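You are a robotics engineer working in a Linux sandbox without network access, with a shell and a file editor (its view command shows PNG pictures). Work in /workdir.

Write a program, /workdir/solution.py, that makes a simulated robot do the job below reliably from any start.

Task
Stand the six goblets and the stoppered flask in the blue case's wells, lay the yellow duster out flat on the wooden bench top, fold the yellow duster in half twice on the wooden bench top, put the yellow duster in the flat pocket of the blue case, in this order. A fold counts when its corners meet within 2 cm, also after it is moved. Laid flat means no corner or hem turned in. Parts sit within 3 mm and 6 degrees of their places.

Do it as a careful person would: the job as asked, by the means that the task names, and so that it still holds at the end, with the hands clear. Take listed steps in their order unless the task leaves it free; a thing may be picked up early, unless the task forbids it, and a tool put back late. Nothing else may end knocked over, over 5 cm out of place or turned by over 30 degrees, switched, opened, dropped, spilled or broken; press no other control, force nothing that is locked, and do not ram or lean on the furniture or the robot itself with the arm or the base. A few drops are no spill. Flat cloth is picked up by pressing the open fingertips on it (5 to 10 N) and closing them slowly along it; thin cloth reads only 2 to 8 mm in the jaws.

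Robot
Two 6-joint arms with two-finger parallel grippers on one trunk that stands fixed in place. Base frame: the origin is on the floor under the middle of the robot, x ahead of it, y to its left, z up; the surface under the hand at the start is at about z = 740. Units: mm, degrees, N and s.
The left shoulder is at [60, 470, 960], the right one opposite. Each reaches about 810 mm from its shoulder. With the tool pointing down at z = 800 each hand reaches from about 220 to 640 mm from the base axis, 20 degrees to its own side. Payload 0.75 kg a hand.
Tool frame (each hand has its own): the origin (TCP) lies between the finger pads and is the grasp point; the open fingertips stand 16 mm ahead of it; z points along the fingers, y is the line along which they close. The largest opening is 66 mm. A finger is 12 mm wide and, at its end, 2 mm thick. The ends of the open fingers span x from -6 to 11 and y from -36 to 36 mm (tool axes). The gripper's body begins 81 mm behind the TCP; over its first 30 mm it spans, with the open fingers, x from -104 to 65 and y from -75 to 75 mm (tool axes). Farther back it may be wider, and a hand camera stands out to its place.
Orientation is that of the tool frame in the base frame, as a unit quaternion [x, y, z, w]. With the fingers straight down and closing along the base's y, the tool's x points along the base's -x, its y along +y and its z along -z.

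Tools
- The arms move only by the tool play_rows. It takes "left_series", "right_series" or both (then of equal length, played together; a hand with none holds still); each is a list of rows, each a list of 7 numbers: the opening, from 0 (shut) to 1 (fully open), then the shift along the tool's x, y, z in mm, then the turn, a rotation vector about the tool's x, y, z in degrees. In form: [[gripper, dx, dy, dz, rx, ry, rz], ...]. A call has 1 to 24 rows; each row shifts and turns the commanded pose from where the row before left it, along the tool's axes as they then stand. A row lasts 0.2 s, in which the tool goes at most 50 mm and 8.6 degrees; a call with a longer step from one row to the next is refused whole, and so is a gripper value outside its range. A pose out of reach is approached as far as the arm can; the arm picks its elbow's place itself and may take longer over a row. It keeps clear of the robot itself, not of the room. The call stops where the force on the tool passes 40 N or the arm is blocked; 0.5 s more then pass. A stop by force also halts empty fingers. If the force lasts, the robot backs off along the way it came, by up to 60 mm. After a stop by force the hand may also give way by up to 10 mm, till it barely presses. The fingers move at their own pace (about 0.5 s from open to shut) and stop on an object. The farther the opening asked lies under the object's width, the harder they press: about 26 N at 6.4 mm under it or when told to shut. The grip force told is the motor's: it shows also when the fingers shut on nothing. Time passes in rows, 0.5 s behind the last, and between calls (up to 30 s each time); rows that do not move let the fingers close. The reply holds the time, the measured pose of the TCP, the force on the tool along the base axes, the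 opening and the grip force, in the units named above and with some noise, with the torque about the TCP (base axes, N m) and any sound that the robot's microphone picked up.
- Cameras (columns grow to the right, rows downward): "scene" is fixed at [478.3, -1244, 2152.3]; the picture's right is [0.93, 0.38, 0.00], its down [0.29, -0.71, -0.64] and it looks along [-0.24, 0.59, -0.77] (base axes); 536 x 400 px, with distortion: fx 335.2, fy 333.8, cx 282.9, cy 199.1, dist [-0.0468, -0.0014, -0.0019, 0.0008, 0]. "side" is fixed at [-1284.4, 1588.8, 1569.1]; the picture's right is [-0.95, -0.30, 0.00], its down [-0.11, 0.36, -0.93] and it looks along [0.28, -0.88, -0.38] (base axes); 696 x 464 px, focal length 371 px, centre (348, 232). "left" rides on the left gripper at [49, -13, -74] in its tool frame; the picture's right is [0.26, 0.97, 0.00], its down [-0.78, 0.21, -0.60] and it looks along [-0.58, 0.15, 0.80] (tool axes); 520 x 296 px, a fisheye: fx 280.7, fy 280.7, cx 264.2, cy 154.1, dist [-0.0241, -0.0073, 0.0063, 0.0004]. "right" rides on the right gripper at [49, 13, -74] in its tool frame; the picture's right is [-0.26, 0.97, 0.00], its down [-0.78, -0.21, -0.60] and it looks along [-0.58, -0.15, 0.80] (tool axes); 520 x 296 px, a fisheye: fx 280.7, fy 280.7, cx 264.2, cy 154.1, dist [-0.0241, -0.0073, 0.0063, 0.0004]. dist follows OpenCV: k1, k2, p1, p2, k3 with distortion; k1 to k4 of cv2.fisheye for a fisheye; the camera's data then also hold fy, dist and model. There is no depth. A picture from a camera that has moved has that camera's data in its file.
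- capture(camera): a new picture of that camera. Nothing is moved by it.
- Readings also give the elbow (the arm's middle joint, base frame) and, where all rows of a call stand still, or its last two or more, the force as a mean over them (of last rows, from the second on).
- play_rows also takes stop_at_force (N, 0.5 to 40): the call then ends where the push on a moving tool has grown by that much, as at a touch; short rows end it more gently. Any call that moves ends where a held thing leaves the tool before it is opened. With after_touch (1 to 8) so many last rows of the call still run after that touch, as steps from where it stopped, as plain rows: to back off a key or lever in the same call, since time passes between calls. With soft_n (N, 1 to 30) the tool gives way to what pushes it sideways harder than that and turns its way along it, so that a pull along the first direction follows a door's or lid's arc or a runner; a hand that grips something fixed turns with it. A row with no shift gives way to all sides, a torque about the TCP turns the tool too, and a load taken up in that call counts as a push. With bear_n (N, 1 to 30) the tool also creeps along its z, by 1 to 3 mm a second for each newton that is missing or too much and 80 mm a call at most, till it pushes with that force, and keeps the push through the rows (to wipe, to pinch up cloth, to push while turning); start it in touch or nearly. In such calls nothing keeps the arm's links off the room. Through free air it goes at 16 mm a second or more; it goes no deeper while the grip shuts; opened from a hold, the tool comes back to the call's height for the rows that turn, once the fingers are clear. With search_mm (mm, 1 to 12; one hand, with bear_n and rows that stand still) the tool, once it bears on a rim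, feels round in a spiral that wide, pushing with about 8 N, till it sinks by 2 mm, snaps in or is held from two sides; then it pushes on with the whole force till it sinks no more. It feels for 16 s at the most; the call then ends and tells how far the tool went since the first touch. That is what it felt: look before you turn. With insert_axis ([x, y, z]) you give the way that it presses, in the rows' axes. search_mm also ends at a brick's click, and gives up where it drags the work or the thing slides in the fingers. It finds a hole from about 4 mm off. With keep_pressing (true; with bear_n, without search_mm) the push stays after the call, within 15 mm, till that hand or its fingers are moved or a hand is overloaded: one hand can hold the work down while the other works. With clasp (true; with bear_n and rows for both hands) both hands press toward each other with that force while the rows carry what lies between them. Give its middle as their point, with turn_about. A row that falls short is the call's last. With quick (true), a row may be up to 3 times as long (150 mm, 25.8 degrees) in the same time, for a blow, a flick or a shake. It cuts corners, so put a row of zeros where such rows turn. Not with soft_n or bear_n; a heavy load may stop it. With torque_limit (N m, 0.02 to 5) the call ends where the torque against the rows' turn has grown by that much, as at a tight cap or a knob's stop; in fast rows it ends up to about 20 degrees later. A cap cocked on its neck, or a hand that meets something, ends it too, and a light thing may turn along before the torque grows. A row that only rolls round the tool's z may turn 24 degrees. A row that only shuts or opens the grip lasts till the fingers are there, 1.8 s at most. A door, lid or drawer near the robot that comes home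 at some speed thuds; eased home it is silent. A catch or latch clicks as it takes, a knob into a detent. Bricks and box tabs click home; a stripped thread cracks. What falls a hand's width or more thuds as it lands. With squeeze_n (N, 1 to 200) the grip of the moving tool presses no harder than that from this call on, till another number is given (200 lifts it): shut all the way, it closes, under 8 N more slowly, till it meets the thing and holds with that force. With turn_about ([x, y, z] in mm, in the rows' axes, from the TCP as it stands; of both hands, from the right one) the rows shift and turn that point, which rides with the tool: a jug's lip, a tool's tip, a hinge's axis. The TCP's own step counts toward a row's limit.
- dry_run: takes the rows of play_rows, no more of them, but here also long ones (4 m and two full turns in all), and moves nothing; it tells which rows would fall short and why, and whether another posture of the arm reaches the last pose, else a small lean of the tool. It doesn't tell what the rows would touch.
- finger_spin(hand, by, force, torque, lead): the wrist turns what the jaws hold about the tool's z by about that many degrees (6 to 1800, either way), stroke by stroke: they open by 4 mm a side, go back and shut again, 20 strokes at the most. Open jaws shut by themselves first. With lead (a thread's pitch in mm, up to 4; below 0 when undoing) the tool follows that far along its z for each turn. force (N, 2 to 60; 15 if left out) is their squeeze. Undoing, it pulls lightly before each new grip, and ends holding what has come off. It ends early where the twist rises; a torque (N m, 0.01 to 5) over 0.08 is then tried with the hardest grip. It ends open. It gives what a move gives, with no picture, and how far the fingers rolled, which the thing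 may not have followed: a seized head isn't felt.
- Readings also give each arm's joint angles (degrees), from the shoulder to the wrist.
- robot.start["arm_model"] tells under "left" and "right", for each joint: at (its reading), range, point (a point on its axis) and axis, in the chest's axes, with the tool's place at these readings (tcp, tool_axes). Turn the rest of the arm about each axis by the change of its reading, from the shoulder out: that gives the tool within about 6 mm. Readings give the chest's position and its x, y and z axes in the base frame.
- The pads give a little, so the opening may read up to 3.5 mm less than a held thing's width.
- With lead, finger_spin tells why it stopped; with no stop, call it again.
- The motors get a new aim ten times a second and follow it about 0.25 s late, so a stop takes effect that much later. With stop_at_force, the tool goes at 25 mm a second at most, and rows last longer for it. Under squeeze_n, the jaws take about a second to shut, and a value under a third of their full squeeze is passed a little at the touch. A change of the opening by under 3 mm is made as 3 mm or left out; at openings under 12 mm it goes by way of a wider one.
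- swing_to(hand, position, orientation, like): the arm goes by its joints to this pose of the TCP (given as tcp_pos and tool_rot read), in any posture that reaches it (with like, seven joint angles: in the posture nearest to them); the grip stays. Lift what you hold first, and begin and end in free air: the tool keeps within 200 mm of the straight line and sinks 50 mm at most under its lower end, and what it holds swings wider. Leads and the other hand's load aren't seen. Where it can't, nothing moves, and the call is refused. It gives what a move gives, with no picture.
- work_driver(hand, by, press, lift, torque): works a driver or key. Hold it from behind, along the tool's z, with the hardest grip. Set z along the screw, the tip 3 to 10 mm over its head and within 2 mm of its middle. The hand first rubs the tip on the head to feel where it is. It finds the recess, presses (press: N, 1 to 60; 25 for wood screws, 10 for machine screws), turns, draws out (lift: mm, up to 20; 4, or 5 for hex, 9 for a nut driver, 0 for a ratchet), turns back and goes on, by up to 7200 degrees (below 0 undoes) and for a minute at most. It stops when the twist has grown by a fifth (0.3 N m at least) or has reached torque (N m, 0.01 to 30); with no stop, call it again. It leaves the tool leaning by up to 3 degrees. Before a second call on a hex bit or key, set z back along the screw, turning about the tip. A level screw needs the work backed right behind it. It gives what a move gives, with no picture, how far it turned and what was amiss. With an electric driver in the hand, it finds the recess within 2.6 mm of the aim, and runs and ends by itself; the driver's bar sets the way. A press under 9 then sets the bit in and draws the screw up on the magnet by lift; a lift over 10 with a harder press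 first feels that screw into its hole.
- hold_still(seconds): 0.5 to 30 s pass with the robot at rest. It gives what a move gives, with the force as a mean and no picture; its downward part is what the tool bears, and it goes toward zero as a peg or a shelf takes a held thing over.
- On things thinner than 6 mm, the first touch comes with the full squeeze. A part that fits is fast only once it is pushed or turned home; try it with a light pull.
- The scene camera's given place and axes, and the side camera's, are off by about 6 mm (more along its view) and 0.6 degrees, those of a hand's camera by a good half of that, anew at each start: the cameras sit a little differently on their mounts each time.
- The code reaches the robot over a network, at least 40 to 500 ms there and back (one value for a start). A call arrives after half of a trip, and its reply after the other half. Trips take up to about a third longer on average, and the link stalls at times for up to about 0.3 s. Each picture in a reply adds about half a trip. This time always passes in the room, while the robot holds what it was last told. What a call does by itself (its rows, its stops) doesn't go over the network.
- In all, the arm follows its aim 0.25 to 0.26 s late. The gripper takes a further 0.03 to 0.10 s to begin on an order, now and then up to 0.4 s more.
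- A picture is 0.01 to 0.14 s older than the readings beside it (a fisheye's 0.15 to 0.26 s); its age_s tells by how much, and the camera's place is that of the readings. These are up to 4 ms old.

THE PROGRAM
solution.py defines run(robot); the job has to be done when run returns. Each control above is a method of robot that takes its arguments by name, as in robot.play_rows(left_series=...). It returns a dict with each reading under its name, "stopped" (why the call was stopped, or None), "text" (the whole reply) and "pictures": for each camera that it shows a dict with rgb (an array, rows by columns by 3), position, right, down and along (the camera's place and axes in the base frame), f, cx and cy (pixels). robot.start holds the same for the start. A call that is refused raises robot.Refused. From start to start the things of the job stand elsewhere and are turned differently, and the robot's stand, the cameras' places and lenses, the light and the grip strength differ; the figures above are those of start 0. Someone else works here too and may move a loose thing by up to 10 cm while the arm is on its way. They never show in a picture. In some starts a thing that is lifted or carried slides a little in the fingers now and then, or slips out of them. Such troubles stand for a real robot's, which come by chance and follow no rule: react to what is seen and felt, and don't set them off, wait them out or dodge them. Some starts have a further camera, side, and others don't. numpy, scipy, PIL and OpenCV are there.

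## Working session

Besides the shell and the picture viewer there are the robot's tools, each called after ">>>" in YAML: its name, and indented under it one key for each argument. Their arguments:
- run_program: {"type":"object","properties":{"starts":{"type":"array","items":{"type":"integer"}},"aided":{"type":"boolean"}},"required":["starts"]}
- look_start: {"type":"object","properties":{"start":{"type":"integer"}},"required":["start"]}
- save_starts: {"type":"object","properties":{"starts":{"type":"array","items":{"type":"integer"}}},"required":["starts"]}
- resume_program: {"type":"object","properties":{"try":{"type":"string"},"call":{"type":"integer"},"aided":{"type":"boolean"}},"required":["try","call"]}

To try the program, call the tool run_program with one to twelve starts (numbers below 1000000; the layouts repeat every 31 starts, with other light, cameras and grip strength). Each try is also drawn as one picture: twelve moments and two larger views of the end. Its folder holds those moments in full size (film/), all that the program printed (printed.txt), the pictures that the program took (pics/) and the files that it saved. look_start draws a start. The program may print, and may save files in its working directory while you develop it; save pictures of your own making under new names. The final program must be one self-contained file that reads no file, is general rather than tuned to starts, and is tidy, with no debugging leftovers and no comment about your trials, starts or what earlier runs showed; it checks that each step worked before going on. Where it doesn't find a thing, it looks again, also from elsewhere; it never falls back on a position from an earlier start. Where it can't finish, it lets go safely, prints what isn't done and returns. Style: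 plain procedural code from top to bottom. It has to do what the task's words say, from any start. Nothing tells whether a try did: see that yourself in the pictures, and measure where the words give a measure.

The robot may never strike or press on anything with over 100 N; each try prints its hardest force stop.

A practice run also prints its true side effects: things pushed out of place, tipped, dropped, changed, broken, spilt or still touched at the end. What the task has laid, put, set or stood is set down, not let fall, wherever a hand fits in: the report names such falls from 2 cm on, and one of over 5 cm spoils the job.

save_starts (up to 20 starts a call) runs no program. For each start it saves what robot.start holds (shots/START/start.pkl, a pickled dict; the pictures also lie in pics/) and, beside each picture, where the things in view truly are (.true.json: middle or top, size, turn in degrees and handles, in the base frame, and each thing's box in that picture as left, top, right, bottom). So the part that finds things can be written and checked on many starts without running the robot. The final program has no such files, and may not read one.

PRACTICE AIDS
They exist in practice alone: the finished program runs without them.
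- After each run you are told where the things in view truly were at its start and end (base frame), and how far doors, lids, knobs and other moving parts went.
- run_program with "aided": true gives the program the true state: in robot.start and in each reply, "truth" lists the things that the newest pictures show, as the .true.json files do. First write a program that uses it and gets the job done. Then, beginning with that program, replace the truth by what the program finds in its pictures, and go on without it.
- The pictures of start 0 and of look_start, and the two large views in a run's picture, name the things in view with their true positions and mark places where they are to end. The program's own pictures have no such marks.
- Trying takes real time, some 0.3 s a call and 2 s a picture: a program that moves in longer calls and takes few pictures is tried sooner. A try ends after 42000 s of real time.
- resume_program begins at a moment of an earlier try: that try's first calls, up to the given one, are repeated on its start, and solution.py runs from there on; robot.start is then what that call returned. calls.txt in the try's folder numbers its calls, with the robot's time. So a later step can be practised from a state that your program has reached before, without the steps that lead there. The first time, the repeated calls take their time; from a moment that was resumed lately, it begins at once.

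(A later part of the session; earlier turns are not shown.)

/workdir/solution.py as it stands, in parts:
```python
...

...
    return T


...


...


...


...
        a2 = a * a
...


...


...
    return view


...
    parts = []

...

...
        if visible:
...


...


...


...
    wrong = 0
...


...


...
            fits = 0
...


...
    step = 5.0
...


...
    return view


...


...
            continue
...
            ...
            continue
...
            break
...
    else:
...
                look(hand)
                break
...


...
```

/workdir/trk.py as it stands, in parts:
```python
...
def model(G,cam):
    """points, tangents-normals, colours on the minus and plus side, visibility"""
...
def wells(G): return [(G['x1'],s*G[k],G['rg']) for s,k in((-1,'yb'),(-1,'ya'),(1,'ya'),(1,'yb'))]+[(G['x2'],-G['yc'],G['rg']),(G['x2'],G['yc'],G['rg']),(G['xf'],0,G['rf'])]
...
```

View /workdir/v/a.png

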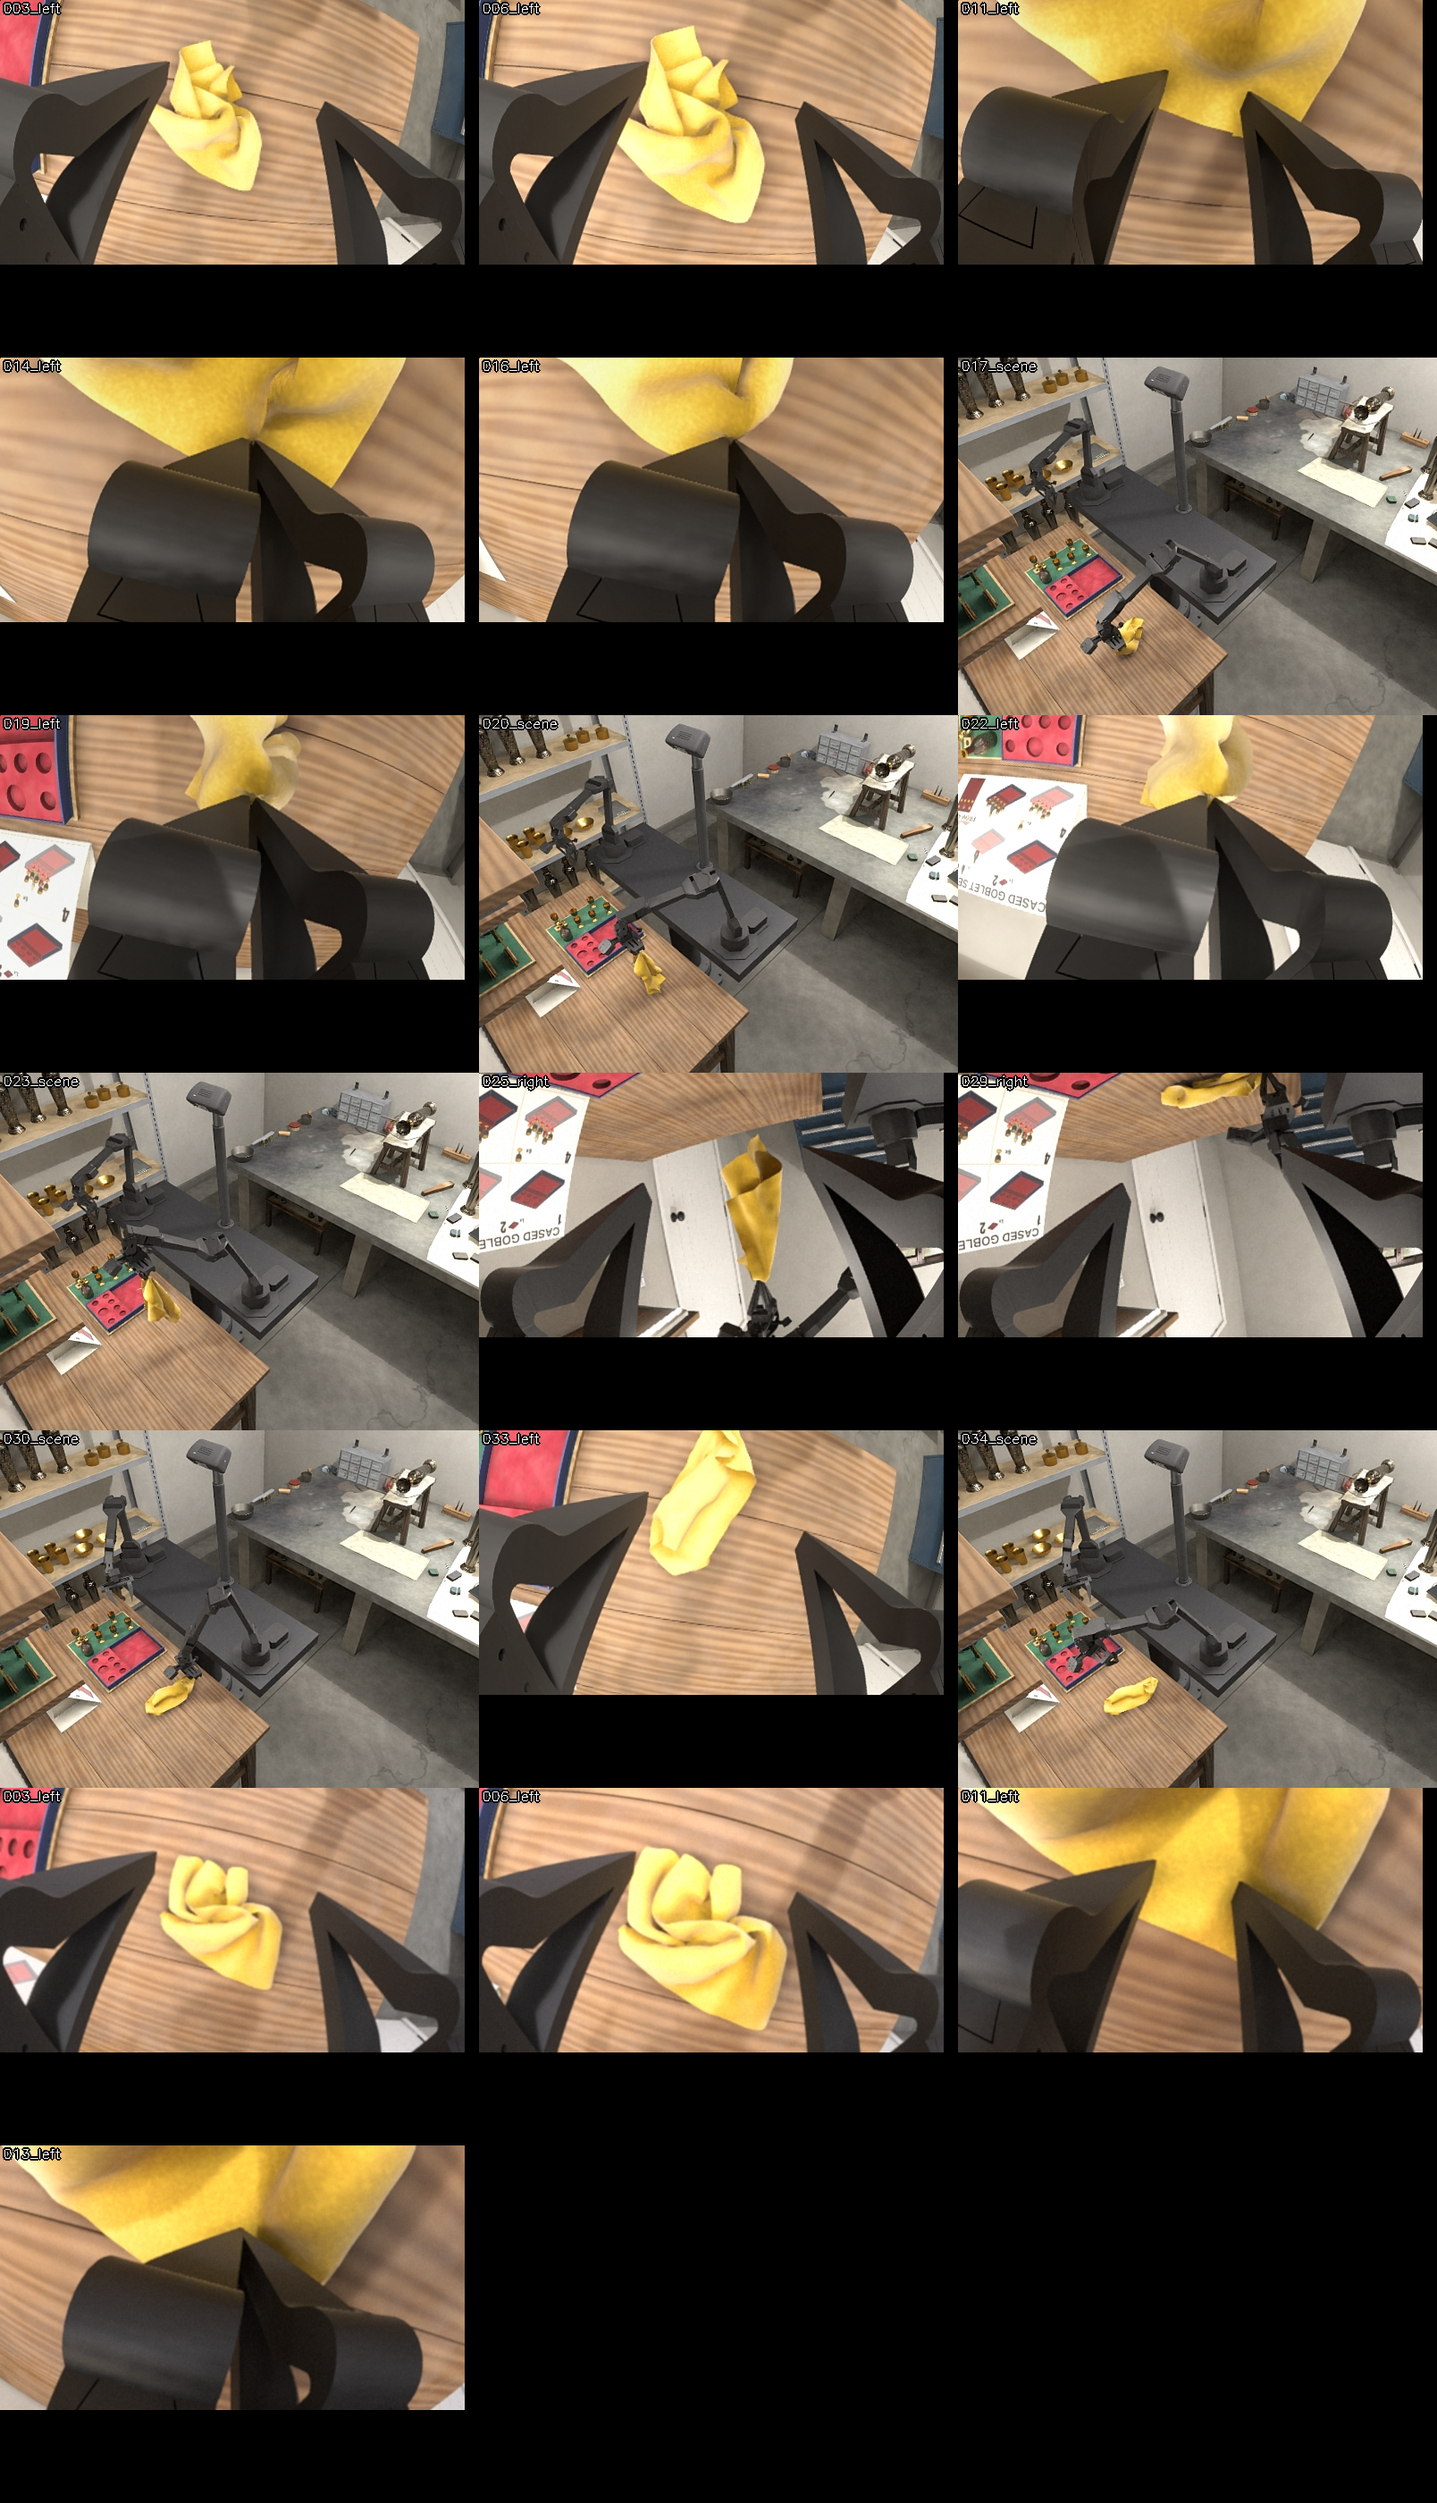

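```bash
cd /workdir
cat > src/a_core.py <<'E'
import cv2
import numpy as np
from scipy.ndimage import gaussian_filter1d
from scipy.optimize import least_squares
from scipy.spatial.transform import Rotation

# Lengths are in mm and angles in degrees. Heights count from the bench top = BENCH.
BENCH, BOARD, POCKET, INSERT, RIM = 740.0, 752.0, 756.0, 778.5, 782.0
SIDE = {"left": 1, "right": -1}
OTHER = {"left": "right", "right": "left"}
FULL = 66.0                      # largest opening
TIP = 16.0                       # fingertips ahead of the TCP
UP = np.array([0.0, 0.0, 1.0])

ARM = {"left": {}, "right": {}}  # what is known of each arm
WORLD = {}                       # the robot, the case's pose, the things found


class GiveUp(Exception):
    """The job cannot go on."""


# ---------------------------------------------------------------- poses

def turn(axis, angle):
    """Rotation about the x (0), y (1) or z (2) axis."""
    c, s = np.cos(np.radians(angle)), np.sin(np.radians(angle))
    i, j = (axis + 1) % 3, (axis + 2) % 3
    R = np.eye(3)
    R[i, i], R[j, j], R[i, j], R[j, i] = c, c, -s, s
    return R


def spin(vector):
    return cv2.Rodrigues(np.radians(np.asarray(vector, float)))[0]


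def spin_of(R):
    return Rotation.from_matrix(R).as_rotvec(degrees=True)


def pose(position, R=None):
    T = np.eye(4)
    T[:3, 3] = position
    if R is not None:
        T[:3, :3] = R
    return T


def inverse(T):
    return pose(-T[:3, :3].T @ T[:3, 3], T[:3, :3].T)


def carry(T, points):
    return np.asarray(points, float) @ T[:3, :3].T + T[:3, 3]


def shifted(T, shift):
    return pose(T[:3, 3] + shift, T[:3, :3])


def nudged(T, x):
    """T shifted by x[:3] and turned about its own origin by x[3:], in world axes."""
    return pose(T[:3, 3] + x[:3], spin(x[3:6]) @ T[:3, :3])


def gap(A, B):
    """The nudge that takes B to A."""
    return np.r_[A[:3, 3] - B[:3, 3], spin_of(A[:3, :3] @ B[:3, :3].T)]


def unit(v):
    v = np.asarray(v, float)
    return v / (np.linalg.norm(v, axis=-1, keepdims=True) + 1e-12)


def length(v):
    return float(np.linalg.norm(v))


def heading(v):
    return float(np.degrees(np.arctan2(v[1], v[0])))


def toward(angle):
    return turn(2, angle)[:, 0]


def wrapped(angle):
    return (angle + 180.0) % 360.0 - 180.0


def aimed(yaw, tilt=0.0):
    """Fingers down, tilted forward by tilt; the camera looks toward yaw."""
    return turn(2, yaw) @ turn(1, 180.0 - tilt)


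# ---------------------------------------------------------------- arm model

LINKS = np.array([[0, 0, 0], [60, 0, 299.85], [0, 0, 300], [0, 0, 0], [0, 0, 0], [0, 0, 199.8]])
JOINT_AXES = (2, 1, 1, 2, 1, 2)
JOINT_LOW = np.array([-170, -95, 32, -165, -98, -168])
JOINT_HIGH = np.array([170, 66, 172, 165, 121, 168])
# Unknown errors of an arm: base (6), joint zeros (6), sag (4), camera mount (6), and their spread.
ERROR_SPREAD = np.array([7, 7, 4, .5, .5, .5, 1.2, 1, 1, 2.5, 2.5, 2.5, .06, .15, .5, .5,
                         2, 2, 2, .35, .35, .35])


def shoulder(hand):
    return np.array([60.0, 470.0 * SIDE[hand], 960.0])


def bearing(hand, point):
    return heading(np.asarray(point)[:2] - shoulder(hand)[:2])


def chain(hand, q):
    """Tool pose, joint places and joint axes at joint angles q."""
    p, R, places, axes = shoulder(hand), np.eye(3), [], []
    for k, link, angle in zip(JOINT_AXES, LINKS, q):
        sign = -SIDE[hand] if k == 2 else 1
        places.append(p)
        axes.append(sign * R[:, k])
        R = R @ turn(k, sign * angle)
        p = p + R @ link
    return pose(p, R), np.array(places), np.array(axes)


def joints_for(hand, T, near):
    """Joint angles for pose T, elbow up and nearest to `near`; None beyond the arm's length."""
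    s = -SIDE[hand]
    w = T[:3, 3] - LINKS[5, 2] * T[:3, 2] - shoulder(hand)
    upper, fore, d = length(LINKS[1]), LINKS[2, 2], length(w)
    if not 60 < d < upper + fore:
        return None
    crank = np.degrees(np.arctan2(LINKS[1, 0], LINKS[1, 2]))
    bend = np.degrees(np.arccos((d * d - upper ** 2 - fore ** 2) / (2 * upper * fore)))
    rise = np.degrees(np.arccos((d * d + upper ** 2 - fore ** 2) / (2 * upper * d)))
    q1 = np.degrees(np.arctan2(np.hypot(w[0], w[1]), w[2])) - rise - crank
    q2 = bend + crank
    M = (turn(2, heading(w)) @ turn(1, q1 + q2)).T @ T[:3, :3]
    pitch = np.degrees(np.arccos(np.clip(M[2, 2], -1, 1)))
    a, c = heading(M[:2, 2]), heading([-M[2, 0], M[2, 1]])
    both = [np.array([s * heading(w), q1, q2, s * wrapped(a + f), p, s * wrapped(c + f)])
            for f, p in ((0, pitch), (180, -pitch))]
    return min(both, key=lambda q: abs(q[3] - near[3]) + abs(q[4] - near[4]))


def gravity_load(hand, q):
    """Rough torque of the arm's own weight on each joint, N m."""
    T, places, axes = chain(hand, q)
    masses = (((places[1] + places[2]) / 2, 0.8, 2), ((places[2] + places[4]) / 2, 0.9, 4),
              (places[4] + 70 * T[:3, 2], 0.9, 6))
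    load = np.zeros(6)
    for centre, kg, n in masses:
        arm = centre - places[:n]
        load[:n] += 0.00981 * kg * (axes[:n, 1] * arm[:, 0] - axes[:n, 0] * arm[:, 1])
    return load


def joint_errors(hand, q, errors):
    return errors[6:12] + np.r_[0, errors[12:16], 0] * gravity_load(hand, q)


def base_error(hand, errors):
    R = spin(errors[3:6])
    return pose(shoulder(hand) + errors[:3] - R @ shoulder(hand), R)


def true_tool(hand, q):
    errors = ARM[hand]["errors"]
    return base_error(hand, errors) @ chain(hand, q + joint_errors(hand, q, errors))[0]


def true_joints(hand, T, near):
    """Motor angles that truly bring the tool to T; None if it is out of the arm's range."""
    errors = ARM[hand]["errors"]
    real = joints_for(hand, inverse(base_error(hand, errors)) @ T, near)
    if real is None:
        return None
    q = real - joint_errors(hand, real - errors[6:12], errors)
    return q if np.all((q > JOINT_LOW) & (q < JOINT_HIGH)) else None


def reachable(hand, T):
    """Whether the arm reaches T with its wrist bent the usual way."""
    q = true_joints(hand, T, np.array([0, 0, 0, 0, 90, 0]))
    return q is not None and q[4] > 12 and abs(q[3]) < 125


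def mount(hand):
    """The camera's pose in the tool frame."""
    return nudged(ARM[hand]["mount"], ARM[hand]["errors"][16:])


def tool(hand):
    return true_tool(hand, ARM[hand]["q"])


def camera_model(hand, q):
    """The camera's pose at q, and how it changes with each of the arm's errors."""
    errors = ARM[hand]["errors"]
    B = base_error(hand, errors)
    T, places, axes = chain(hand, q + joint_errors(hand, q, errors))
    T, places, axes = B @ T, carry(B, places), axes @ B[:3, :3].T
    C = T @ mount(hand)
    J = np.zeros((6, 22))
    J[:3, :3] = np.eye(3)
    J[:, 3:6] = np.vstack([np.radians(np.cross(np.eye(3), C[:3, 3] - shoulder(hand))).T, np.eye(3)])
    J[:, 6:12] = np.vstack([np.radians(np.cross(axes, C[:3, 3] - places)).T, axes.T])
    J[:, 12:16] = J[:, 7:11] * gravity_load(hand, q)[1:5]
    J[:3, 16:19] = J[3:, 19:] = T[:3, :3]
    return C, J


def fit_errors(hand):
    """Fit the arm's errors to all camera poses measured so far."""
    arm = ARM[hand]
    for _ in range(3 if len(arm["sightings"]) < 8 else 1):
        H, b = arm["prior"].copy(), arm["prior"] @ (arm["prior_mean"] - arm["errors"])
        for q, seen, weight in arm["sightings"]:
            C, J = camera_model(hand, q)
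            miss = gap(seen, C)
            trust = 1.0 if len(arm["sightings"]) < 6 else 1 / (1 + miss @ weight @ miss / 30)
            H += trust * J.T @ weight @ J
            b += trust * J.T @ weight @ miss
        arm["doubt"] = np.linalg.inv(H)
        arm["errors"] = arm["errors"] + arm["doubt"] @ b


# ---------------------------------------------------------------- moving

def read_pose(reply, hand):
    return pose(reply[hand + "_tcp_pos"], Rotation.from_quat(reply[hand + "_tool_rot"]).as_matrix())


def take_readings(reply):
    for hand, arm in ARM.items():
        told = np.array(reply[hand + "_joint angles"])[[0, 1, 3, 4, 5, 6]]
        q = joints_for(hand, read_pose(reply, hand), told)
        arm["q"] = q if q is not None and np.abs(q - told).max() < 1.0 else told
        arm["width"] = reply[hand + "_grip_width"]
        arm["force"] = np.array(reply.get(hand + "_mean force", reply[hand + "_contact_force"]))
    return reply


def wake_up(robot):
    WORLD.clear()
    WORLD["robot"] = robot
    take_readings(robot.start)
    for hand, arm in ARM.items():
        s = SIDE[hand]
        arm.update(errors=np.zeros(22), prior_mean=np.zeros(22), prior=np.diag(ERROR_SPREAD ** -2.0),
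                   doubt=np.diag(ERROR_SPREAD ** 2), sightings=[], grip=FULL, anchored=False,
                   command=read_pose(robot.start, hand),
                   lag=np.array([[0.15, -0.02, -0.15, 0.15, 0.15, 0.15],
                                 [-0.15, -0.22, -1.0, -0.15, -0.15, -0.15]]))
        arm["mount"] = inverse(arm["command"]) @ told_camera(robot.start["pictures"][hand])


def lag_scale(hand, q):
    """The shoulder's friction grows with its load."""
    return np.array([1, max(gravity_load(hand, q)[1], 2.0), 1, 1, 1, 1])


def rows_between(A, B, grip):
    step = inverse(A) @ B
    rotation = spin_of(step[:3, :3])
    n = int(max(1, np.ceil(length(step[:3, 3]) / 49), np.ceil(length(rotation) / 8.5)))
    part = spin(rotation / n)
    shifts = [np.linalg.matrix_power(part.T, k) @ step[:3, 3] / n for k in range(n)]
    return [[grip / FULL, *map(float, s), *map(float, rotation / n)] for s in shifts]


def still_rows(hand, n):
    return [[ARM[hand]["grip"] / FULL, 0, 0, 0, 0, 0, 0] for _ in range(n)]


def line(A, B, speed=30.0, n=None):
    """Poses from A (left out) to B, at most `speed` mm apart."""
    d = gap(B, A)
    n = n or int(max(1, np.ceil(length(d[:3]) / speed), np.ceil(length(d[3:]) / min(7.0, speed / 3))))
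    return [nudged(A, d * k / n) for k in range(1, n + 1)]


def joint_path(hand, poses, q=None):
    """Motor angles along a path of true poses; None if the arm cannot follow it."""
    q, path = ARM[hand]["q"] if q is None else q, []
    for T in poses:
        new = true_joints(hand, T, q)
        if new is None or np.abs(new - q).max() > 60:
            return None
        q = new
        path.append(q)
    return path


def commands_for(hand, path):
    """Commanded poses that lead the joints along a path, each ahead by its friction."""
    arm = ARM[hand]
    at = arm["q"].copy()
    aim = joints_for(hand, arm["command"], at)
    aim = at.copy() if aim is None else aim
    commands, travel = [], np.zeros(6)
    for q in path:
        step = q - at
        moves = np.abs(step) > 0.06
        lag = np.where(step > 0, arm["lag"][0], arm["lag"][1]) * lag_scale(hand, q)
        aim = np.where(moves, q + lag, aim)
        travel = np.where(moves, np.where(step * travel > 0, travel, 0) + step, travel)
        at = np.where(moves, q, at)
        commands.append(chain(hand, aim)[0])
    return commands, aim, travel


def play(series, **options):
    """Play rows for one or both hands. Returns the reason if they were cut short."""
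    count = len(next(iter(series.values())))
    for first in range(0, count, 24):
        parts = {hand + "_series": rows[first:first + 24] for hand, rows in series.items()}
        reply = take_readings(WORLD["robot"].play_rows(**parts, **options))
        why = reply["stopped"] or ("out of reach" if "out of reach" in reply["text"] else None)
        if why or "bear_n" in options:
            for hand in series:
                ARM[hand].update(command=chain(hand, ARM[hand]["q"])[0], anchored=False)
        if why:
            dev_print("stopped:", why)  #DEV
            return why
    return None


def follow(paths, rest=0, **options):
    """Lead one or both hands along paths of motor angles of equal length."""
    plans = {hand: commands_for(hand, path) for hand, path in paths.items()}
    series = {hand: [] for hand in paths}
    for k in range(len(next(iter(paths.values())))):
        steps = {hand: rows_between(ARM[hand]["command"], plans[hand][0][k], ARM[hand]["grip"])
                 for hand in paths}
        most = max(len(rows) for rows in steps.values())
        for hand, rows in steps.items():
            series[hand] += rows + still_rows(hand, most - len(rows))
            ARM[hand]["command"] = plans[hand][0][k]
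    why = play({hand: rows + still_rows(hand, rest) for hand, rows in series.items()}, **options)
    for hand, (_, aim, travel) in plans.items():
        arm = ARM[hand]
        if arm["anchored"] and not options:
            seen = (aim - arm["q"]) / lag_scale(hand, arm["q"])
            for k, moved in enumerate((travel > 1.5, travel < -1.5)):
                arm["lag"][k] += 0.2 * moved * np.clip(seen - arm["lag"][k], -0.3, 0.3)
    return why


def trace(hand, poses, **options):
    path = joint_path(hand, poses)
    if path is None:
        raise GiveUp("a move of the %s hand is out of its reach" % hand)
    return follow({hand: path}, **options)


def move(hand, T, speed=30.0, grip=None, **options):
    """Move the tool in a straight line to the true pose T."""
    if grip is not None:
        ARM[hand]["grip"] = float(grip)
    return trace(hand, line(tool(hand), T, speed), **options)


def anchor(hand):
    """In free air: make the commanded pose known again after a call that changed it."""
    arm = ARM[hand]
    if arm["anchored"]:
        return
    T = chain(hand, arm["q"] + arm["lag"].mean(0) * lag_scale(hand, arm["q"]))[0]
    q = arm["q"]
    try:
        take_readings(WORLD["robot"].swing_to(
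            hand=hand, position=T[:3, 3].tolist(), orientation=Rotation.from_matrix(T[:3, :3]).as_quat().tolist(),
            like=[float(a) for a in (q[0], q[1], 0, q[2], q[3], q[4], q[5])]))
    except WORLD["robot"].Refused as refusal:
        dev_print("anchor refused", refusal)  #DEV
        return
    arm.update(command=T, anchored=True)


def joint_line(hand, goal, q=None):
    q = ARM[hand]["q"] if q is None else q
    n = int(max(1, np.ceil(np.max(np.abs(goal - q) / [4, 4, 5, 7, 7, 7]))))
    return [q + (goal - q) * k / n for k in range(1, n + 1)]


def go(hand, T, grip=None, **options):
    """Move through free air to T: straight if the arm can, else by its joints."""
    anchor(hand)
    if grip is not None:
        ARM[hand]["grip"] = float(grip)
    goal = true_joints(hand, T, np.array([0, 0, 0, 0, 90, 0]))
    if goal is None:
        raise GiveUp("a pose of the %s hand is out of its reach" % hand)
    path = joint_path(hand, line(tool(hand), T, 38.0))
    if path is None or np.abs(path[-1] - goal).max() > 1:
        path = joint_line(hand, goal)
    return follow({hand: path}, **options)


def set_grip(hand, width, **options):
    ARM[hand]["grip"] = float(width)
    return play({hand: still_rows(hand, 2)}, **options)
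E
cat > src/b_see.py <<'E'


# ---------------------------------------------------------------- pictures

def told_camera(picture):
    u, _, vt = np.linalg.svd(np.array([picture["right"], picture["down"], picture["along"]]).T)
    return pose(picture["position"], u @ vt)


def project(view, points, T=None):
    """Pixels of world points in a hand camera's picture."""
    T = view["T"] if T is None else T
    c = (np.asarray(points, float) - T[:3, 3]) @ T[:3, :3]
    r = np.hypot(c[..., 0], c[..., 1]) + 1e-9
    a = np.arctan2(r, c[..., 2])
    k, a2 = view["dist"], np.minimum(a * a, 2.0)
    scale = a * (1 + a2 * (k[0] + a2 * (k[1] + a2 * (k[2] + a2 * k[3])))) / r
    return np.stack([view["f"] * scale * c[..., 0] + view["cx"], view["fy"] * scale * c[..., 1] + view["cy"]], -1)


def rays(view, pixels):
    """World directions of pixels."""
    pixels = np.asarray(pixels, float)
    x, y = (pixels[..., 0] - view["cx"]) / view["f"], (pixels[..., 1] - view["cy"]) / view["fy"]
    d = np.hypot(x, y) + 1e-9
    a, k = d, view["dist"]
    for _ in range(5):
        a2 = a * a
        a = d / (1 + a2 * (k[0] + a2 * (k[1] + a2 * (k[2] + a2 * k[3]))))
    return np.stack([np.sin(a) * x / d, np.sin(a) * y / d, np.cos(a)], -1) @ view["T"][:3, :3].T


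def on_level(view, pixels, z):
    """Where the rays of pixels meet the height z."""
    d, eye = rays(view, pixels), view["T"][:3, 3]
    return eye + d * ((z - eye[2]) / np.minimum(d[..., 2], -1e-3))[..., None]


def sample(image, pixels, outside=0.0):
    flat = np.asarray(pixels, np.float32).reshape(-1, 2)
    count = len(flat)
    grid = np.resize(flat, (count // 1024 + 1, 1024, 2))
    got = cv2.remap(image, grid[..., 0], grid[..., 1], cv2.INTER_LINEAR,
                    borderMode=cv2.BORDER_CONSTANT, borderValue=(outside,) * 4)
    return got.reshape(-1, *image.shape[2:])[:count].reshape(*np.shape(pixels)[:-1], *image.shape[2:])


def level_grid(x0, x1, y0, y1, z, step):
    x, y = np.meshgrid(np.arange(x0, x1, step), np.arange(y0, y1, step), indexing="ij")
    return np.stack([x, y, np.full(x.shape, float(z))], -1)


def chroma(colour):
    c = np.asarray(colour, float) + 8
    return c / c.sum(-1, keepdims=True)


def snap(hand):
    """A picture from the hand's camera, placed by the arm model."""
    view = dict(WORLD["robot"].capture(camera=hand)["pictures"][hand])
    arm = ARM[hand]
    q = joints_for(hand, told_camera(view) @ inverse(arm["mount"]), arm["q"])
    if q is None or np.abs(q - arm["q"]).max() > 3:
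        q = arm["q"]
    view.update(hand=hand, q=q, width=arm["width"], image=view["rgb"].astype(np.float32),
                T=camera_model(hand, q)[0], fixed=False)
    dev_view(view)  #DEV
    return view


# ---------------------------------------------------------------- the case as a landmark

# The case's frame: origin under its middle, x from the pocket to the wells.
GOBLET_WELLS = [(118, 72), (60, 72), (60, 24), (118, -72), (60, -24), (60, -72)]
FLASK_WELL = (118, 0)
SHADES = dict(rim=(85, 100, 160), wall=(25, 25, 50), red=(195, 65, 85), shade=(110, 35, 50),
              felt=(65, 130, 95), trim=(190, 150, 100), wood=(160, 122, 88))


def case_edges(eye):
    """The edges of case and board seen from `eye`: points, tangents, normals, colours on both sides."""
    parts = []

    def add(points, tangents, normals, inner, outer):
        parts.append([np.broadcast_to(np.asarray(v, float), points.shape)
                      for v in (points, tangents, normals, SHADES[inner], SHADES[outer])])

    def straight(a, b, normal, inner, outer, visible=True):
        if visible:
            points = np.linspace(a, b, int(length(np.subtract(b, a)) / 7))[1:-1]
            add(points, unit(np.subtract(b, a)), normal, inner, outer)

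    height = max(eye[2] - RIM, 1.0)
    for s in (-1, 1):
        out, n = (eye[1] * s - 100) / height, (0, s, 0)
        straight((-155, 100 * s, RIM), (155, 100 * s, RIM), n, "rim",
                 "wall" if out > 0.1 else "felt" if s < 0 else "wood", not 0 < out < 0.1)
        straight((-151, 96 * s, RIM), (30, 96 * s, RIM), n, "wall" if out < -0.1 else "red", "rim",
                 not -0.12 < out < -0.02)
        straight((30, 96 * s, RIM), (151, 96 * s, RIM), n, "red", "rim", out > -0.15)
        out, n = (eye[0] * s - 155) / height, (s, 0, 0)
        straight((155 * s, -100, RIM), (155 * s, 100, RIM), n, "rim", "wall" if out > 0.1 else "wood",
                 out > 0.1 or out < (-0.5 if s > 0 else 0))
        straight((151 * s, -96, RIM), (151 * s, 96, RIM), n, "wall" if out < -0.1 and s < 0 else "red", "rim",
                 out > -0.3 if s > 0 else not -0.12 < out < -0.02)
        straight((159 * s, -287.3, BOARD), (159 * s, -120, BOARD), n, "felt", "trim")
    straight((30, -96, INSERT), (30, 96, INSERT), (1, 0, 0), "shade", "red", eye[0] < 10)
    straight((-155, -100, BOARD), (155, -100, BOARD), (0, 1, 0), "felt", "wall", (-eye[1] - 100) / height > 0.15)
    straight((-159, -287.3, BOARD), (159, -287.3, BOARD), (0, 1, 0), "trim", "felt")
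    ring = np.array([toward(a) for a in range(0, 360, 20)])
    for (x, y), radius in [(well, 15.05) for well in GOBLET_WELLS] + [(FLASK_WELL, 23.2)]:
        add((x, y, INSERT) + radius * ring, np.cross(UP, ring), ring, "shade", "red")
    return [np.concatenate(column) for column in zip(*parts)]


def edge_normals(view, T, points, tangents, normals):
    """Pixels of edge points, and the edges' normals in the picture."""
    at = project(view, points, T)
    along = unit(project(view, points + tangents, T) - at)
    n = np.stack([-along[:, 1], along[:, 0]], 1)
    return at, n * np.sign(((project(view, points + normals, T) - at) * n).sum(1))[:, None]


def profiles(image, at, n, offsets):
    """The picture along lines across an edge."""
    along = np.stack([n[:, 1], -n[:, 0]], 1)[:, None]
    pixels = at[:, None] + offsets[None, :, None] * n[:, None]
    return sum(sample(image, pixels + k * along) for k in (-1, 0, 1)) / 3


def best_steps(slope, merit, offsets):
    """For each profile the place of its best peak of slope, and that peak's merit."""
    peak = np.zeros(slope.shape, bool)
    peak[:, 1:-1] = (slope[:, 1:-1] >= slope[:, :-2]) & (slope[:, 1:-1] > slope[:, 2:])
    merit = np.where(peak, merit, 0)
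    rows, j = np.arange(len(slope)), np.clip(merit.argmax(1), 1, len(offsets) - 2)
    a, b, c = slope[rows, j - 1], slope[rows, j], slope[rows, j + 1]
    return offsets[j] + 0.25 * (a - c) / np.minimum(a - 2 * b + c, -1e-6), merit[rows, j]


def inside(view, pixels, margin=3):
    rows, columns = view["rgb"].shape[:2]
    return np.all((pixels > margin) & (pixels < np.array([columns, rows]) - 1 - margin), -1)


def find_case_edges(view, T, reach):
    """Look for the case's edges within `reach` pixels of where a camera at T (case frame) sees them."""
    points, tangents, normals, inner, outer = case_edges(T[:3, 3])
    at, n = edge_normals(view, T, points, tangents, normals)
    use = inside(view, at)
    points, at, n, inner, outer = points[use], at[use], n[use], inner[use], outer[use]
    if not len(points):
        return points, at, n
    offsets = np.arange(-reach - 2, reach + 2.1, 0.5)
    colours = profiles(view["image"], at, n, offsets)
    slope = 2 * gaussian_filter1d((colours * unit(outer - inner)[:, None]).sum(-1), 1.3, axis=1, order=1)[:, 4:-4]
    wrong = 0
    for seen, shade in ((colours[:, :-8], inner), (colours[:, 8:], outer)):
        thin = (shade == SHADES["rim"]).all(1) | (shade == SHADES["trim"]).all(1)
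        off = np.linalg.norm(chroma(seen) - chroma(shade)[:, None], axis=-1)
        wrong = np.maximum(wrong, np.where(thin, 0.4, 1.0)[:, None] * off / 0.15)
    shift, merit = best_steps(slope, slope * np.exp(-wrong ** 2) * (wrong < 1), offsets[4:-4])
    good = merit > 2.5
    return points[good], (at + shift[:, None] * n)[good], n[good]


def pixel_slopes(view, T, points, n):
    """How far edge points move along their normals for each nudge of the camera."""
    at = project(view, points, T)
    return np.stack([((project(view, points, nudged(T, 0.01 * e)) - at) * n).sum(1) / 0.01 for e in np.eye(6)], 1)


def track_case(view, guess, doubt):
    """The camera's pose from the case's edges, starting at `guess`; with its weight and the edges that fit."""
    to_case, prior = inverse(WORLD["case"]), np.linalg.inv(doubt)
    spread = 5 * np.sqrt(np.trace(doubt[3:, 3:])) + 1.2 * np.sqrt(np.trace(doubt[:3, :3]))
    T, H, fits = guess, np.zeros((6, 6)), 0
    for reach in [r for r in (22, 14, 8) if r < 3 * spread] + [5, 3, 2]:
        points, found, n = find_case_edges(view, to_case @ T, reach)
        if len(points) < 15:
            return guess, np.zeros((6, 6)), 0
        points, scale = carry(WORLD["case"], points), max(0.4, reach / 6)
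        J = pixel_slopes(view, T, points, n)
        for _ in range(5):
            miss = ((found - project(view, points, T)) * n).sum(1)
            w = 1 / (1 + (miss / scale) ** 2) / (1.5 * scale) ** 2
            H = J.T @ (w[:, None] * J)
            T = nudged(T, np.linalg.solve(H + prior, J.T @ (w * miss) + prior @ gap(guess, T)))
        fits = int((np.abs(miss) < 0.5).sum())
        if reach == 2 and fits < 0.55 * len(points):
            fits = 0
    return T, H, fits


def match_case(view):
    """Rough pose of the case as this picture shows it, or None."""
    step = 5.0
    grid = level_grid(100, 850, -600, 600, 770, step)
    r, g, b = np.moveaxis(sample(view["image"], project(view, grid)), -1, 0)
    lit = np.maximum(np.maximum(r, g), b) > 95
    red = np.where((r > 1.7 * g) & (r > 1.4 * b) & (b > 0.9 * g) & lit, 1.0, -0.7 * lit).astype(np.float32)
    green = ((g > 1.25 * r) & (g > 1.05 * b) & (g > 50)).astype(np.float32)
    patch, best = level_grid(-330, 331, -330, 331, 0, step), (0, None)
    for yaw in range(-180, 180, 4):
        x, y, _ = np.moveaxis(patch @ turn(2, yaw), -1, 0)
        lining = (np.abs(x) < 151) & (np.abs(y) < 96)
        border = (np.abs(x) < 185) & (np.abs(y) < 130) & ~lining
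        felt = (np.abs(x) < 159) & (y < -100) & (y > -287)
        score = sum(cv2.filter2D(layer, -1, kernel.astype(np.float32), borderType=cv2.BORDER_CONSTANT)
                    for layer, kernel in ((red, lining), (-np.maximum(red, 0), border), (0.5 * green, felt)))
        at = np.unravel_index(score.argmax(), score.shape)
        if score[at] > best[0]:
            best = (score[at], pose([*grid[at][:2], 0], turn(2, yaw)))
    return best[1] if best[0] > 1200 else None


POSE_NOISE = np.diag(np.array([0.6, 0.6, 0.7, 0.12, 0.12, 0.12]) ** 2)


def fix_view(view, guess=None):
    """Correct a picture's pose by the case, if it shows, and learn the arm's errors from it."""
    hand = view["hand"]
    C, J = camera_model(hand, view["q"])
    T, H, fits = track_case(view, C if guess is None else guess, J @ ARM[hand]["doubt"] @ J.T + 3 * POSE_NOISE)
    view.update(T=C, fixed=fits >= (40 if len(ARM[hand]["sightings"]) > 3 else 120))
    if view["fixed"]:
        view["T"] = T
        if fits >= 90:
            weight = np.linalg.inv(np.linalg.inv(H + 1e-6 * np.eye(6)) + POSE_NOISE)
            ARM[hand]["sightings"] = (ARM[hand]["sightings"] + [(view["q"], T, weight)])
            fit_errors(hand)
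    dev_print("view", view.get("id"), hand, "fits", fits, "off", gap(T, C).round(1))  #DEV
    return view


def look(hand):
    return fix_view(snap(hand))


def viewing_pose(hand, target, yaw, tilt, distance):
    """The tool's pose that shows `target` in the open upper middle of its camera's picture."""
    R = aimed(yaw, tilt)
    sight = R @ unit([-0.40, 0.10 * SIDE[hand], 0.91])
    return pose(np.asarray(target) - distance * sight - R @ ARM[hand]["mount"][:3, 3], R)


def park(hand):
    go(hand, pose([300, 430 * SIDE[hand], 1010], aimed(0)))


def calibrate(hand):
    """Find the case and look at it from several sides, to learn how this arm's readings are off."""
    for y in (0, 150, -150, 300, -300):
        spot = [450, y, RIM] if "case" not in WORLD else carry(WORLD["case"], [0, y / 3, RIM])
        T = viewing_pose(hand, spot, bearing(hand, spot) * 0.6, 10, 340)
        if not reachable(hand, T):
            continue
        go(hand, T, grip=FULL, rest=1)
        view = snap(hand)
        seen = match_case(view)
        if seen is None:
            continue
        known = "case" in WORLD
        WORLD.setdefault("case", seen)
        if fix_view(view, WORLD["case"] @ inverse(seen) @ view["T"])["fixed"]:
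            break
        if not known:
            del WORLD["case"]
    else:
        raise GiveUp("the blue case was not found")
    middle = carry(WORLD["case"], [20, -20, RIM])
    for swing, tilt, distance in ((-30, 10, 300), (-55, -5, 260), (-10, 30, 260), (25, 25, 330),
                                  (60, 5, 280), (15, -8, 230), (-5, 5, 360)):
        for more in (0, 8, 16, 24, 32):
            T = viewing_pose(hand, middle, bearing(hand, middle) - SIDE[hand] * swing, tilt + more, distance)
            if T[2, 3] > 915 and reachable(hand, T):
                go(hand, T, rest=1)
                look(hand)
                break
    if len(ARM[hand]["sightings"]) < 4:
        raise GiveUp("the %s camera does not make out the case" % hand)
E
cat > src/z_dev.py <<'E'


# ---------------------------------------------------------------- development harness
import pickle, time, traceback
DEV = dict(views=[], calls=[], lines=[], n=0)
np.set_printoptions(linewidth=200, suppress=True, precision=1)


class Spy:
    def __init__(self, robot):
        self._r, self.start, self.Refused = robot, robot.start, robot.Refused
        DEV["truth"] = robot.start.get("truth"); DEV["clock"] = robot.start.get("clock")

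    def __getattr__(self, name):
        def call(**k):
            DEV["n"] += 1
            r = getattr(self._r, name)(**k)
            DEV["truth"] = r.get("truth"); DEV["clock"] = r.get("clock", DEV.get("clock"))
            DEV["calls"].append((DEV["n"], name, {a: b for a, b in k.items() if "series" not in a}, r["text"], r.get("truth")))
            return r
        return call


def dev_print(*a):
    DEV["lines"].append("[%d %.0fs] " % (DEV["n"], DEV.get("clock") or 0) + " ".join(str(x) for x in a))


def dev_view(view):
    view["id"] = len(DEV["views"]); view["call"] = DEV["n"]; view["truth"] = DEV.get("truth")
    view["tools"] = {h: tool(h) for h in ARM}; view["mount"] = mount(view["hand"]); view["case"] = WORLD.get("case")
    DEV["views"].append(view)


def dev_truth(name):
    return [t for t in DEV.get("truth") or [] if t["name"] == name]


def dev_scene():
    WORLD["robot"].capture(camera="scene")


def dev_save():
    for v in DEV["views"]:
        for k in [k for k, x in v.items() if k != "rgb" and isinstance(x, np.ndarray) and x.size > 20000]:
            del v[k]
    pickle.dump(dict(views=DEV["views"], calls=DEV["calls"], arm=ARM, world={k: v for k, v in WORLD.items() if k != "robot"},
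                     extra=DEV.get("extra")), open("log.pkl", "wb"))
    open("log.txt", "w").write("\n".join(DEV["lines"]) + "\n")


def run(robot):
    t = time.time()
    try:
        main(Spy(robot))
    except Exception:
        dev_print(traceback.format_exc()); print(traceback.format_exc()[-600:])
    dev_print("real time", round(time.time() - t))
    dev_save()
E
cat > src/t_measure.py <<'E'


def main(robot):
    wake_up(robot)
    park("left"); calibrate("right")
    C = WORLD["case"]; c = np.array(dev_truth("blue presentation case")[0]["centre"]); c[2] = 0
    W = C @ pose(-c)
    things = {n: [carry(W, t["centre"]) for t in dev_truth(n)] for n in ("small goblet", "engraved flask", "flask stopper")}
    DEV["extra"] = things
    # finger pictures at several openings over the red pocket
    go("right", viewing_pose("right", carry(C, [-60, 0, RIM]), 40, -10, 150))
    for w in (66, 50, 34, 18, 0):
        set_grip("right", w); set_grip("right", w); look("right")["tag"] = "finger"
    set_grip("right", 66); move("right", shifted(tool("right"), [0, 0, 100]))
    for n, ps in things.items():
        for p in ps[:1] + [p for p in ps[1:] if p[2] < 760]:
            for yaw, tilt, d in ((20, 10, 220), (-20, 35, 240), (70, 35, 240), (30, 45, 300)):
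                T = viewing_pose("right", p, yaw, tilt, d)
                if reachable("right", T) and T[2, 3] > 885:
                    go("right", T, rest=1); look("right")["tag"] = n
    park("right"); calibrate("left")
    go("left", viewing_pose("left", carry(C, [-60, 0, RIM]), -40, -10, 150))
    for w in (66, 50, 34, 18, 0):
        set_grip("left", w); set_grip("left", w); look("left")["tag"] = "finger"
    go("left", pose([430, 130, 930], aimed(-40)), grip=34)
    go("right", viewing_pose("right", [430, 130, 985], 70, 62, 290), rest=1)
    for yaw in (-110, -65, -20, 25, 70):
        go("left", pose([430, 130, 930], aimed(yaw)), rest=1); snap("right")["tag"] = "gripper"
    for h in ARM: dev_print(h, ARM[h]["errors"].round(2), "\n", np.sqrt(np.diag(ARM[h]["doubt"])).round(2), "\n", ARM[h]["lag"].round(2).tolist())
E
cat > build.sh <<'E'
#!/bin/bash
# build.sh TESTFILE : development build
cd /workdir; cat src/[a-s]_*.py src/z_dev.py src/$1.py > solution.py; python3 -c "import solution"
E
chmod +x build.sh; ./build.sh t_measure; python3 - <<'E'
import pickle,numpy as np
from solution import *
D=pickle.load(open('cal.pkl','rb'))
for h in ('right','left'):
    V=D[(4,h)]
    print(np.mean([gap(chain(h,d['q'])[0],d['read']) for d in V],0).round(2).tolist(), np.std([joints_for(h,d['read'],d['q'])-d['q'] for d in V],0).round(2).tolist(), np.mean([joints_for(h,d['read'],d['q'])-d['q'] for d in V],0).round(2).tolist())
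    M=np.array([inverse(d['read'])@d['T0'] for d in V]).mean(0); print(M.round(4).tolist())
E
```

```text
[0.17, 0.2, -0.38, -0.03, 0.01, 0.04] [0.04, 0.06, 0.09, 0.06, 0.09, 0.06] [-0.01, -0.09, 0.07, 0.01, -0.01, 0.04]
[[-0.2569, -0.7764, -0.5756, 49.1701], [0.9664, -0.2066, -0.1527, 12.8272], [-0.0004, -0.5955, 0.8034, -74.7857], [0.0, 0.0, 0.0, 1.0]]
[0.2, -0.22, -0.43, 0.05, 0.0, -0.06] [0.04, 0.05, 0.08, 0.07, 0.09, 0.07] [-0.0, -0.11, 0.1, 0.01, -0.03, 0.06]
[[0.2558, -0.7763, -0.5761, 48.3701], [0.9667, 0.2064, 0.1511, -12.2916], [0.0016, -0.5956, 0.8033, -74.1962], [0.0, 0.0, 0.0, 1.0]]
```

>>> run_program:
  starts: [4,1]
  aided: true

```text
start 4: the program ran to its end; ended at 71 s after 52 calls; force stops 0; side effects: none; picture: runs/008_start4/film.png
truly, at the start (base frame, mm): small goblet middle [295.0, -262.0, 782.0], turned -166.0 degrees; small goblet middle [303.0, -333.0, 782.0], turned -4.0 degrees; small goblet middle [498.0, -204.0, 782.0], turned -86.0 degrees; small goblet middle [410.0, -313.0, 782.0], turned 13.0 degrees; small goblet middle [443.0, -256.0, 782.0], turned 39.0 degrees; small goblet middle [549.0, -399.0, 756.0], turned -2.0 degrees; engraved flask middle [587.0, -225.0, 805.0], turned 38.0 degrees; flask stopper middle [487.0, -391.0, 751.0], turned 5.0 degrees; yellow duster middle [582.0, 328.0, 755.0], its own corners [[500.0, 244.0, 751.0], [493.0, 325.0, 741.0], [648.0, 371.0, 741.0], [619.0, 240.0, 741.0]], 29% lying open; wooden bench top top [630.0, 60.0, 740.0], turned 90.0 degrees; flat pocket of the blue case top [385.0, -67.0, 756.0], turned 90.0 degrees; goblet set board middle [445.0, -160.0, 753.0], turned -90.0 degrees; blue presentation case middle [445.0, -67.0, 767.0], turned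 -90.0 degrees
truly, at the end (base frame, mm): small goblet middle [295.0, -262.0, 782.0], turned -166.0 degrees; small goblet middle [303.0, -333.0, 782.0], turned -4.0 degrees; small goblet middle [498.0, -204.0, 782.0], turned -86.0 degrees; small goblet middle [410.0, -313.0, 782.0], turned 13.0 degrees; small goblet middle [443.0, -256.0, 782.0], turned 39.0 degrees; small goblet middle [549.0, -399.0, 756.0], turned -2.0 degrees; engraved flask middle [587.0, -225.0, 805.0], turned 38.0 degrees; flask stopper middle [487.0, -391.0, 751.0], turned 5.0 degrees; yellow duster middle [582.0, 328.0, 755.0], its own corners [[500.0, 244.0, 751.0], [493.0, 325.0, 741.0], [648.0, 371.0, 741.0], [619.0, 240.0, 741.0]], 29% lying open; wooden bench top top [630.0, 60.0, 740.0], turned 90.0 degrees; flat pocket of the blue case top [385.0, -67.0, 756.0], turned 90.0 degrees; blue presentation case middle [445.0, -67.0, 767.0], turned -90.0 degrees; goblet set board middle [445.0, -160.0, 753.0], turned -90.0 degrees
Traceback (most recent call last):
  File "solution.py", line 741, in run
    main(Spy(robot))
    ~~~~^^^^^^^^^^^^
  File "solution.py", line 767, in main
    go("left", viewing_pose("left", carry(C, [-60, 0, RIM]), -40, -10, 150))
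    ~~^^^^^^^^^^^^^^^^^^^^^^^^^^^^^^^^^^^^^^^^^^^^^^^^^^^^^^^^^^^^^^^^^^^^^^
  File "solution.py", line 397, in go
    raise GiveUp("a pose of the %s hand is out of its reach" % hand)
<run_path>.GiveUp: a pose of the left hand is out of its reach

start 1: the program ran to its end; ended at 60 s after 54 calls; force stops 0; side effects: none; picture: runs/008_start1/film.png
truly, at the start (base frame, mm): small goblet middle [306.0, -279.0, 782.0], turned 85.0 degrees; small goblet middle [332.0, -335.0, 782.0], turned 36.0 degrees; small goblet middle [401.0, -325.0, 782.0], turned -32.0 degrees; small goblet middle [515.0, -308.0, 782.0], turned -166.0 degrees; small goblet middle [401.0, -255.0, 782.0], turned -5.0 degrees; small goblet middle [467.0, -230.0, 782.0], turned 77.0 degrees; engraved flask middle [555.0, -225.0, 805.0], turned -90.0 degrees; flask stopper middle [560.0, -310.0, 773.0], turned -90.0 degrees; yellow duster middle [497.0, 329.0, 756.0], its own corners [[417.0, 279.0, 741.0], [420.0, 354.0, 750.0], [600.0, 387.0, 741.0], [507.0, 237.0, 747.0]], 28% lying open; wooden bench top top [630.0, 60.0, 740.0], turned 90.0 degrees; flat pocket of the blue case top [384.0, -67.0, 756.0], turned 90.0 degrees; goblet set board middle [445.0, -160.0, 753.0], turned -90.0 degrees; blue presentation case middle [445.0, -67.0, 767.0], turned -90.0 degrees
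truly, at the end (base frame, mm): small goblet middle [306.0, -279.0, 782.0], turned 85.0 degrees; small goblet middle [332.0, -335.0, 782.0], turned 36.0 degrees; small goblet middle [401.0, -325.0, 782.0], turned -32.0 degrees; small goblet middle [515.0, -308.0, 782.0], turned -166.0 degrees; small goblet middle [401.0, -255.0, 782.0], turned -5.0 degrees; small goblet middle [467.0, -230.0, 782.0], turned 77.0 degrees; engraved flask middle [555.0, -225.0, 805.0], turned -90.0 degrees; flask stopper middle [560.0, -310.0, 773.0], turned -90.0 degrees; yellow duster middle [497.0, 329.0, 756.0], its own corners [[417.0, 279.0, 741.0], [420.0, 354.0, 750.0], [600.0, 387.0, 741.0], [507.0, 237.0, 747.0]], 28% lying open; wooden bench top top [630.0, 60.0, 740.0], turned 90.0 degrees; flat pocket of the blue case top [384.0, -67.0, 756.0], turned 90.0 degrees; blue presentation case middle [445.0, -67.0, 767.0], turned -90.0 degrees; goblet set board middle [445.0, -160.0, 753.0], turned -90.0 degrees
Traceback (most recent call last):
  File "solution.py", line 741, in run
    main(Spy(robot))
    ~~~~^^^^^^^^^^^^
  File "solution.py", line 767, in main
    go("left", viewing_pose("left", carry(C, [-60, 0, RIM]), -40, -10, 150))
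    ~~^^^^^^^^^^^^^^^^^^^^^^^^^^^^^^^^^^^^^^^^^^^^^^^^^^^^^^^^^^^^^^^^^^^^^^
  File "solution.py", line 397, in go
    raise GiveUp("a pose of the %s hand is out of its reach" % hand)
<run_path>.GiveUp: a pose of the left hand is out of its reach
```

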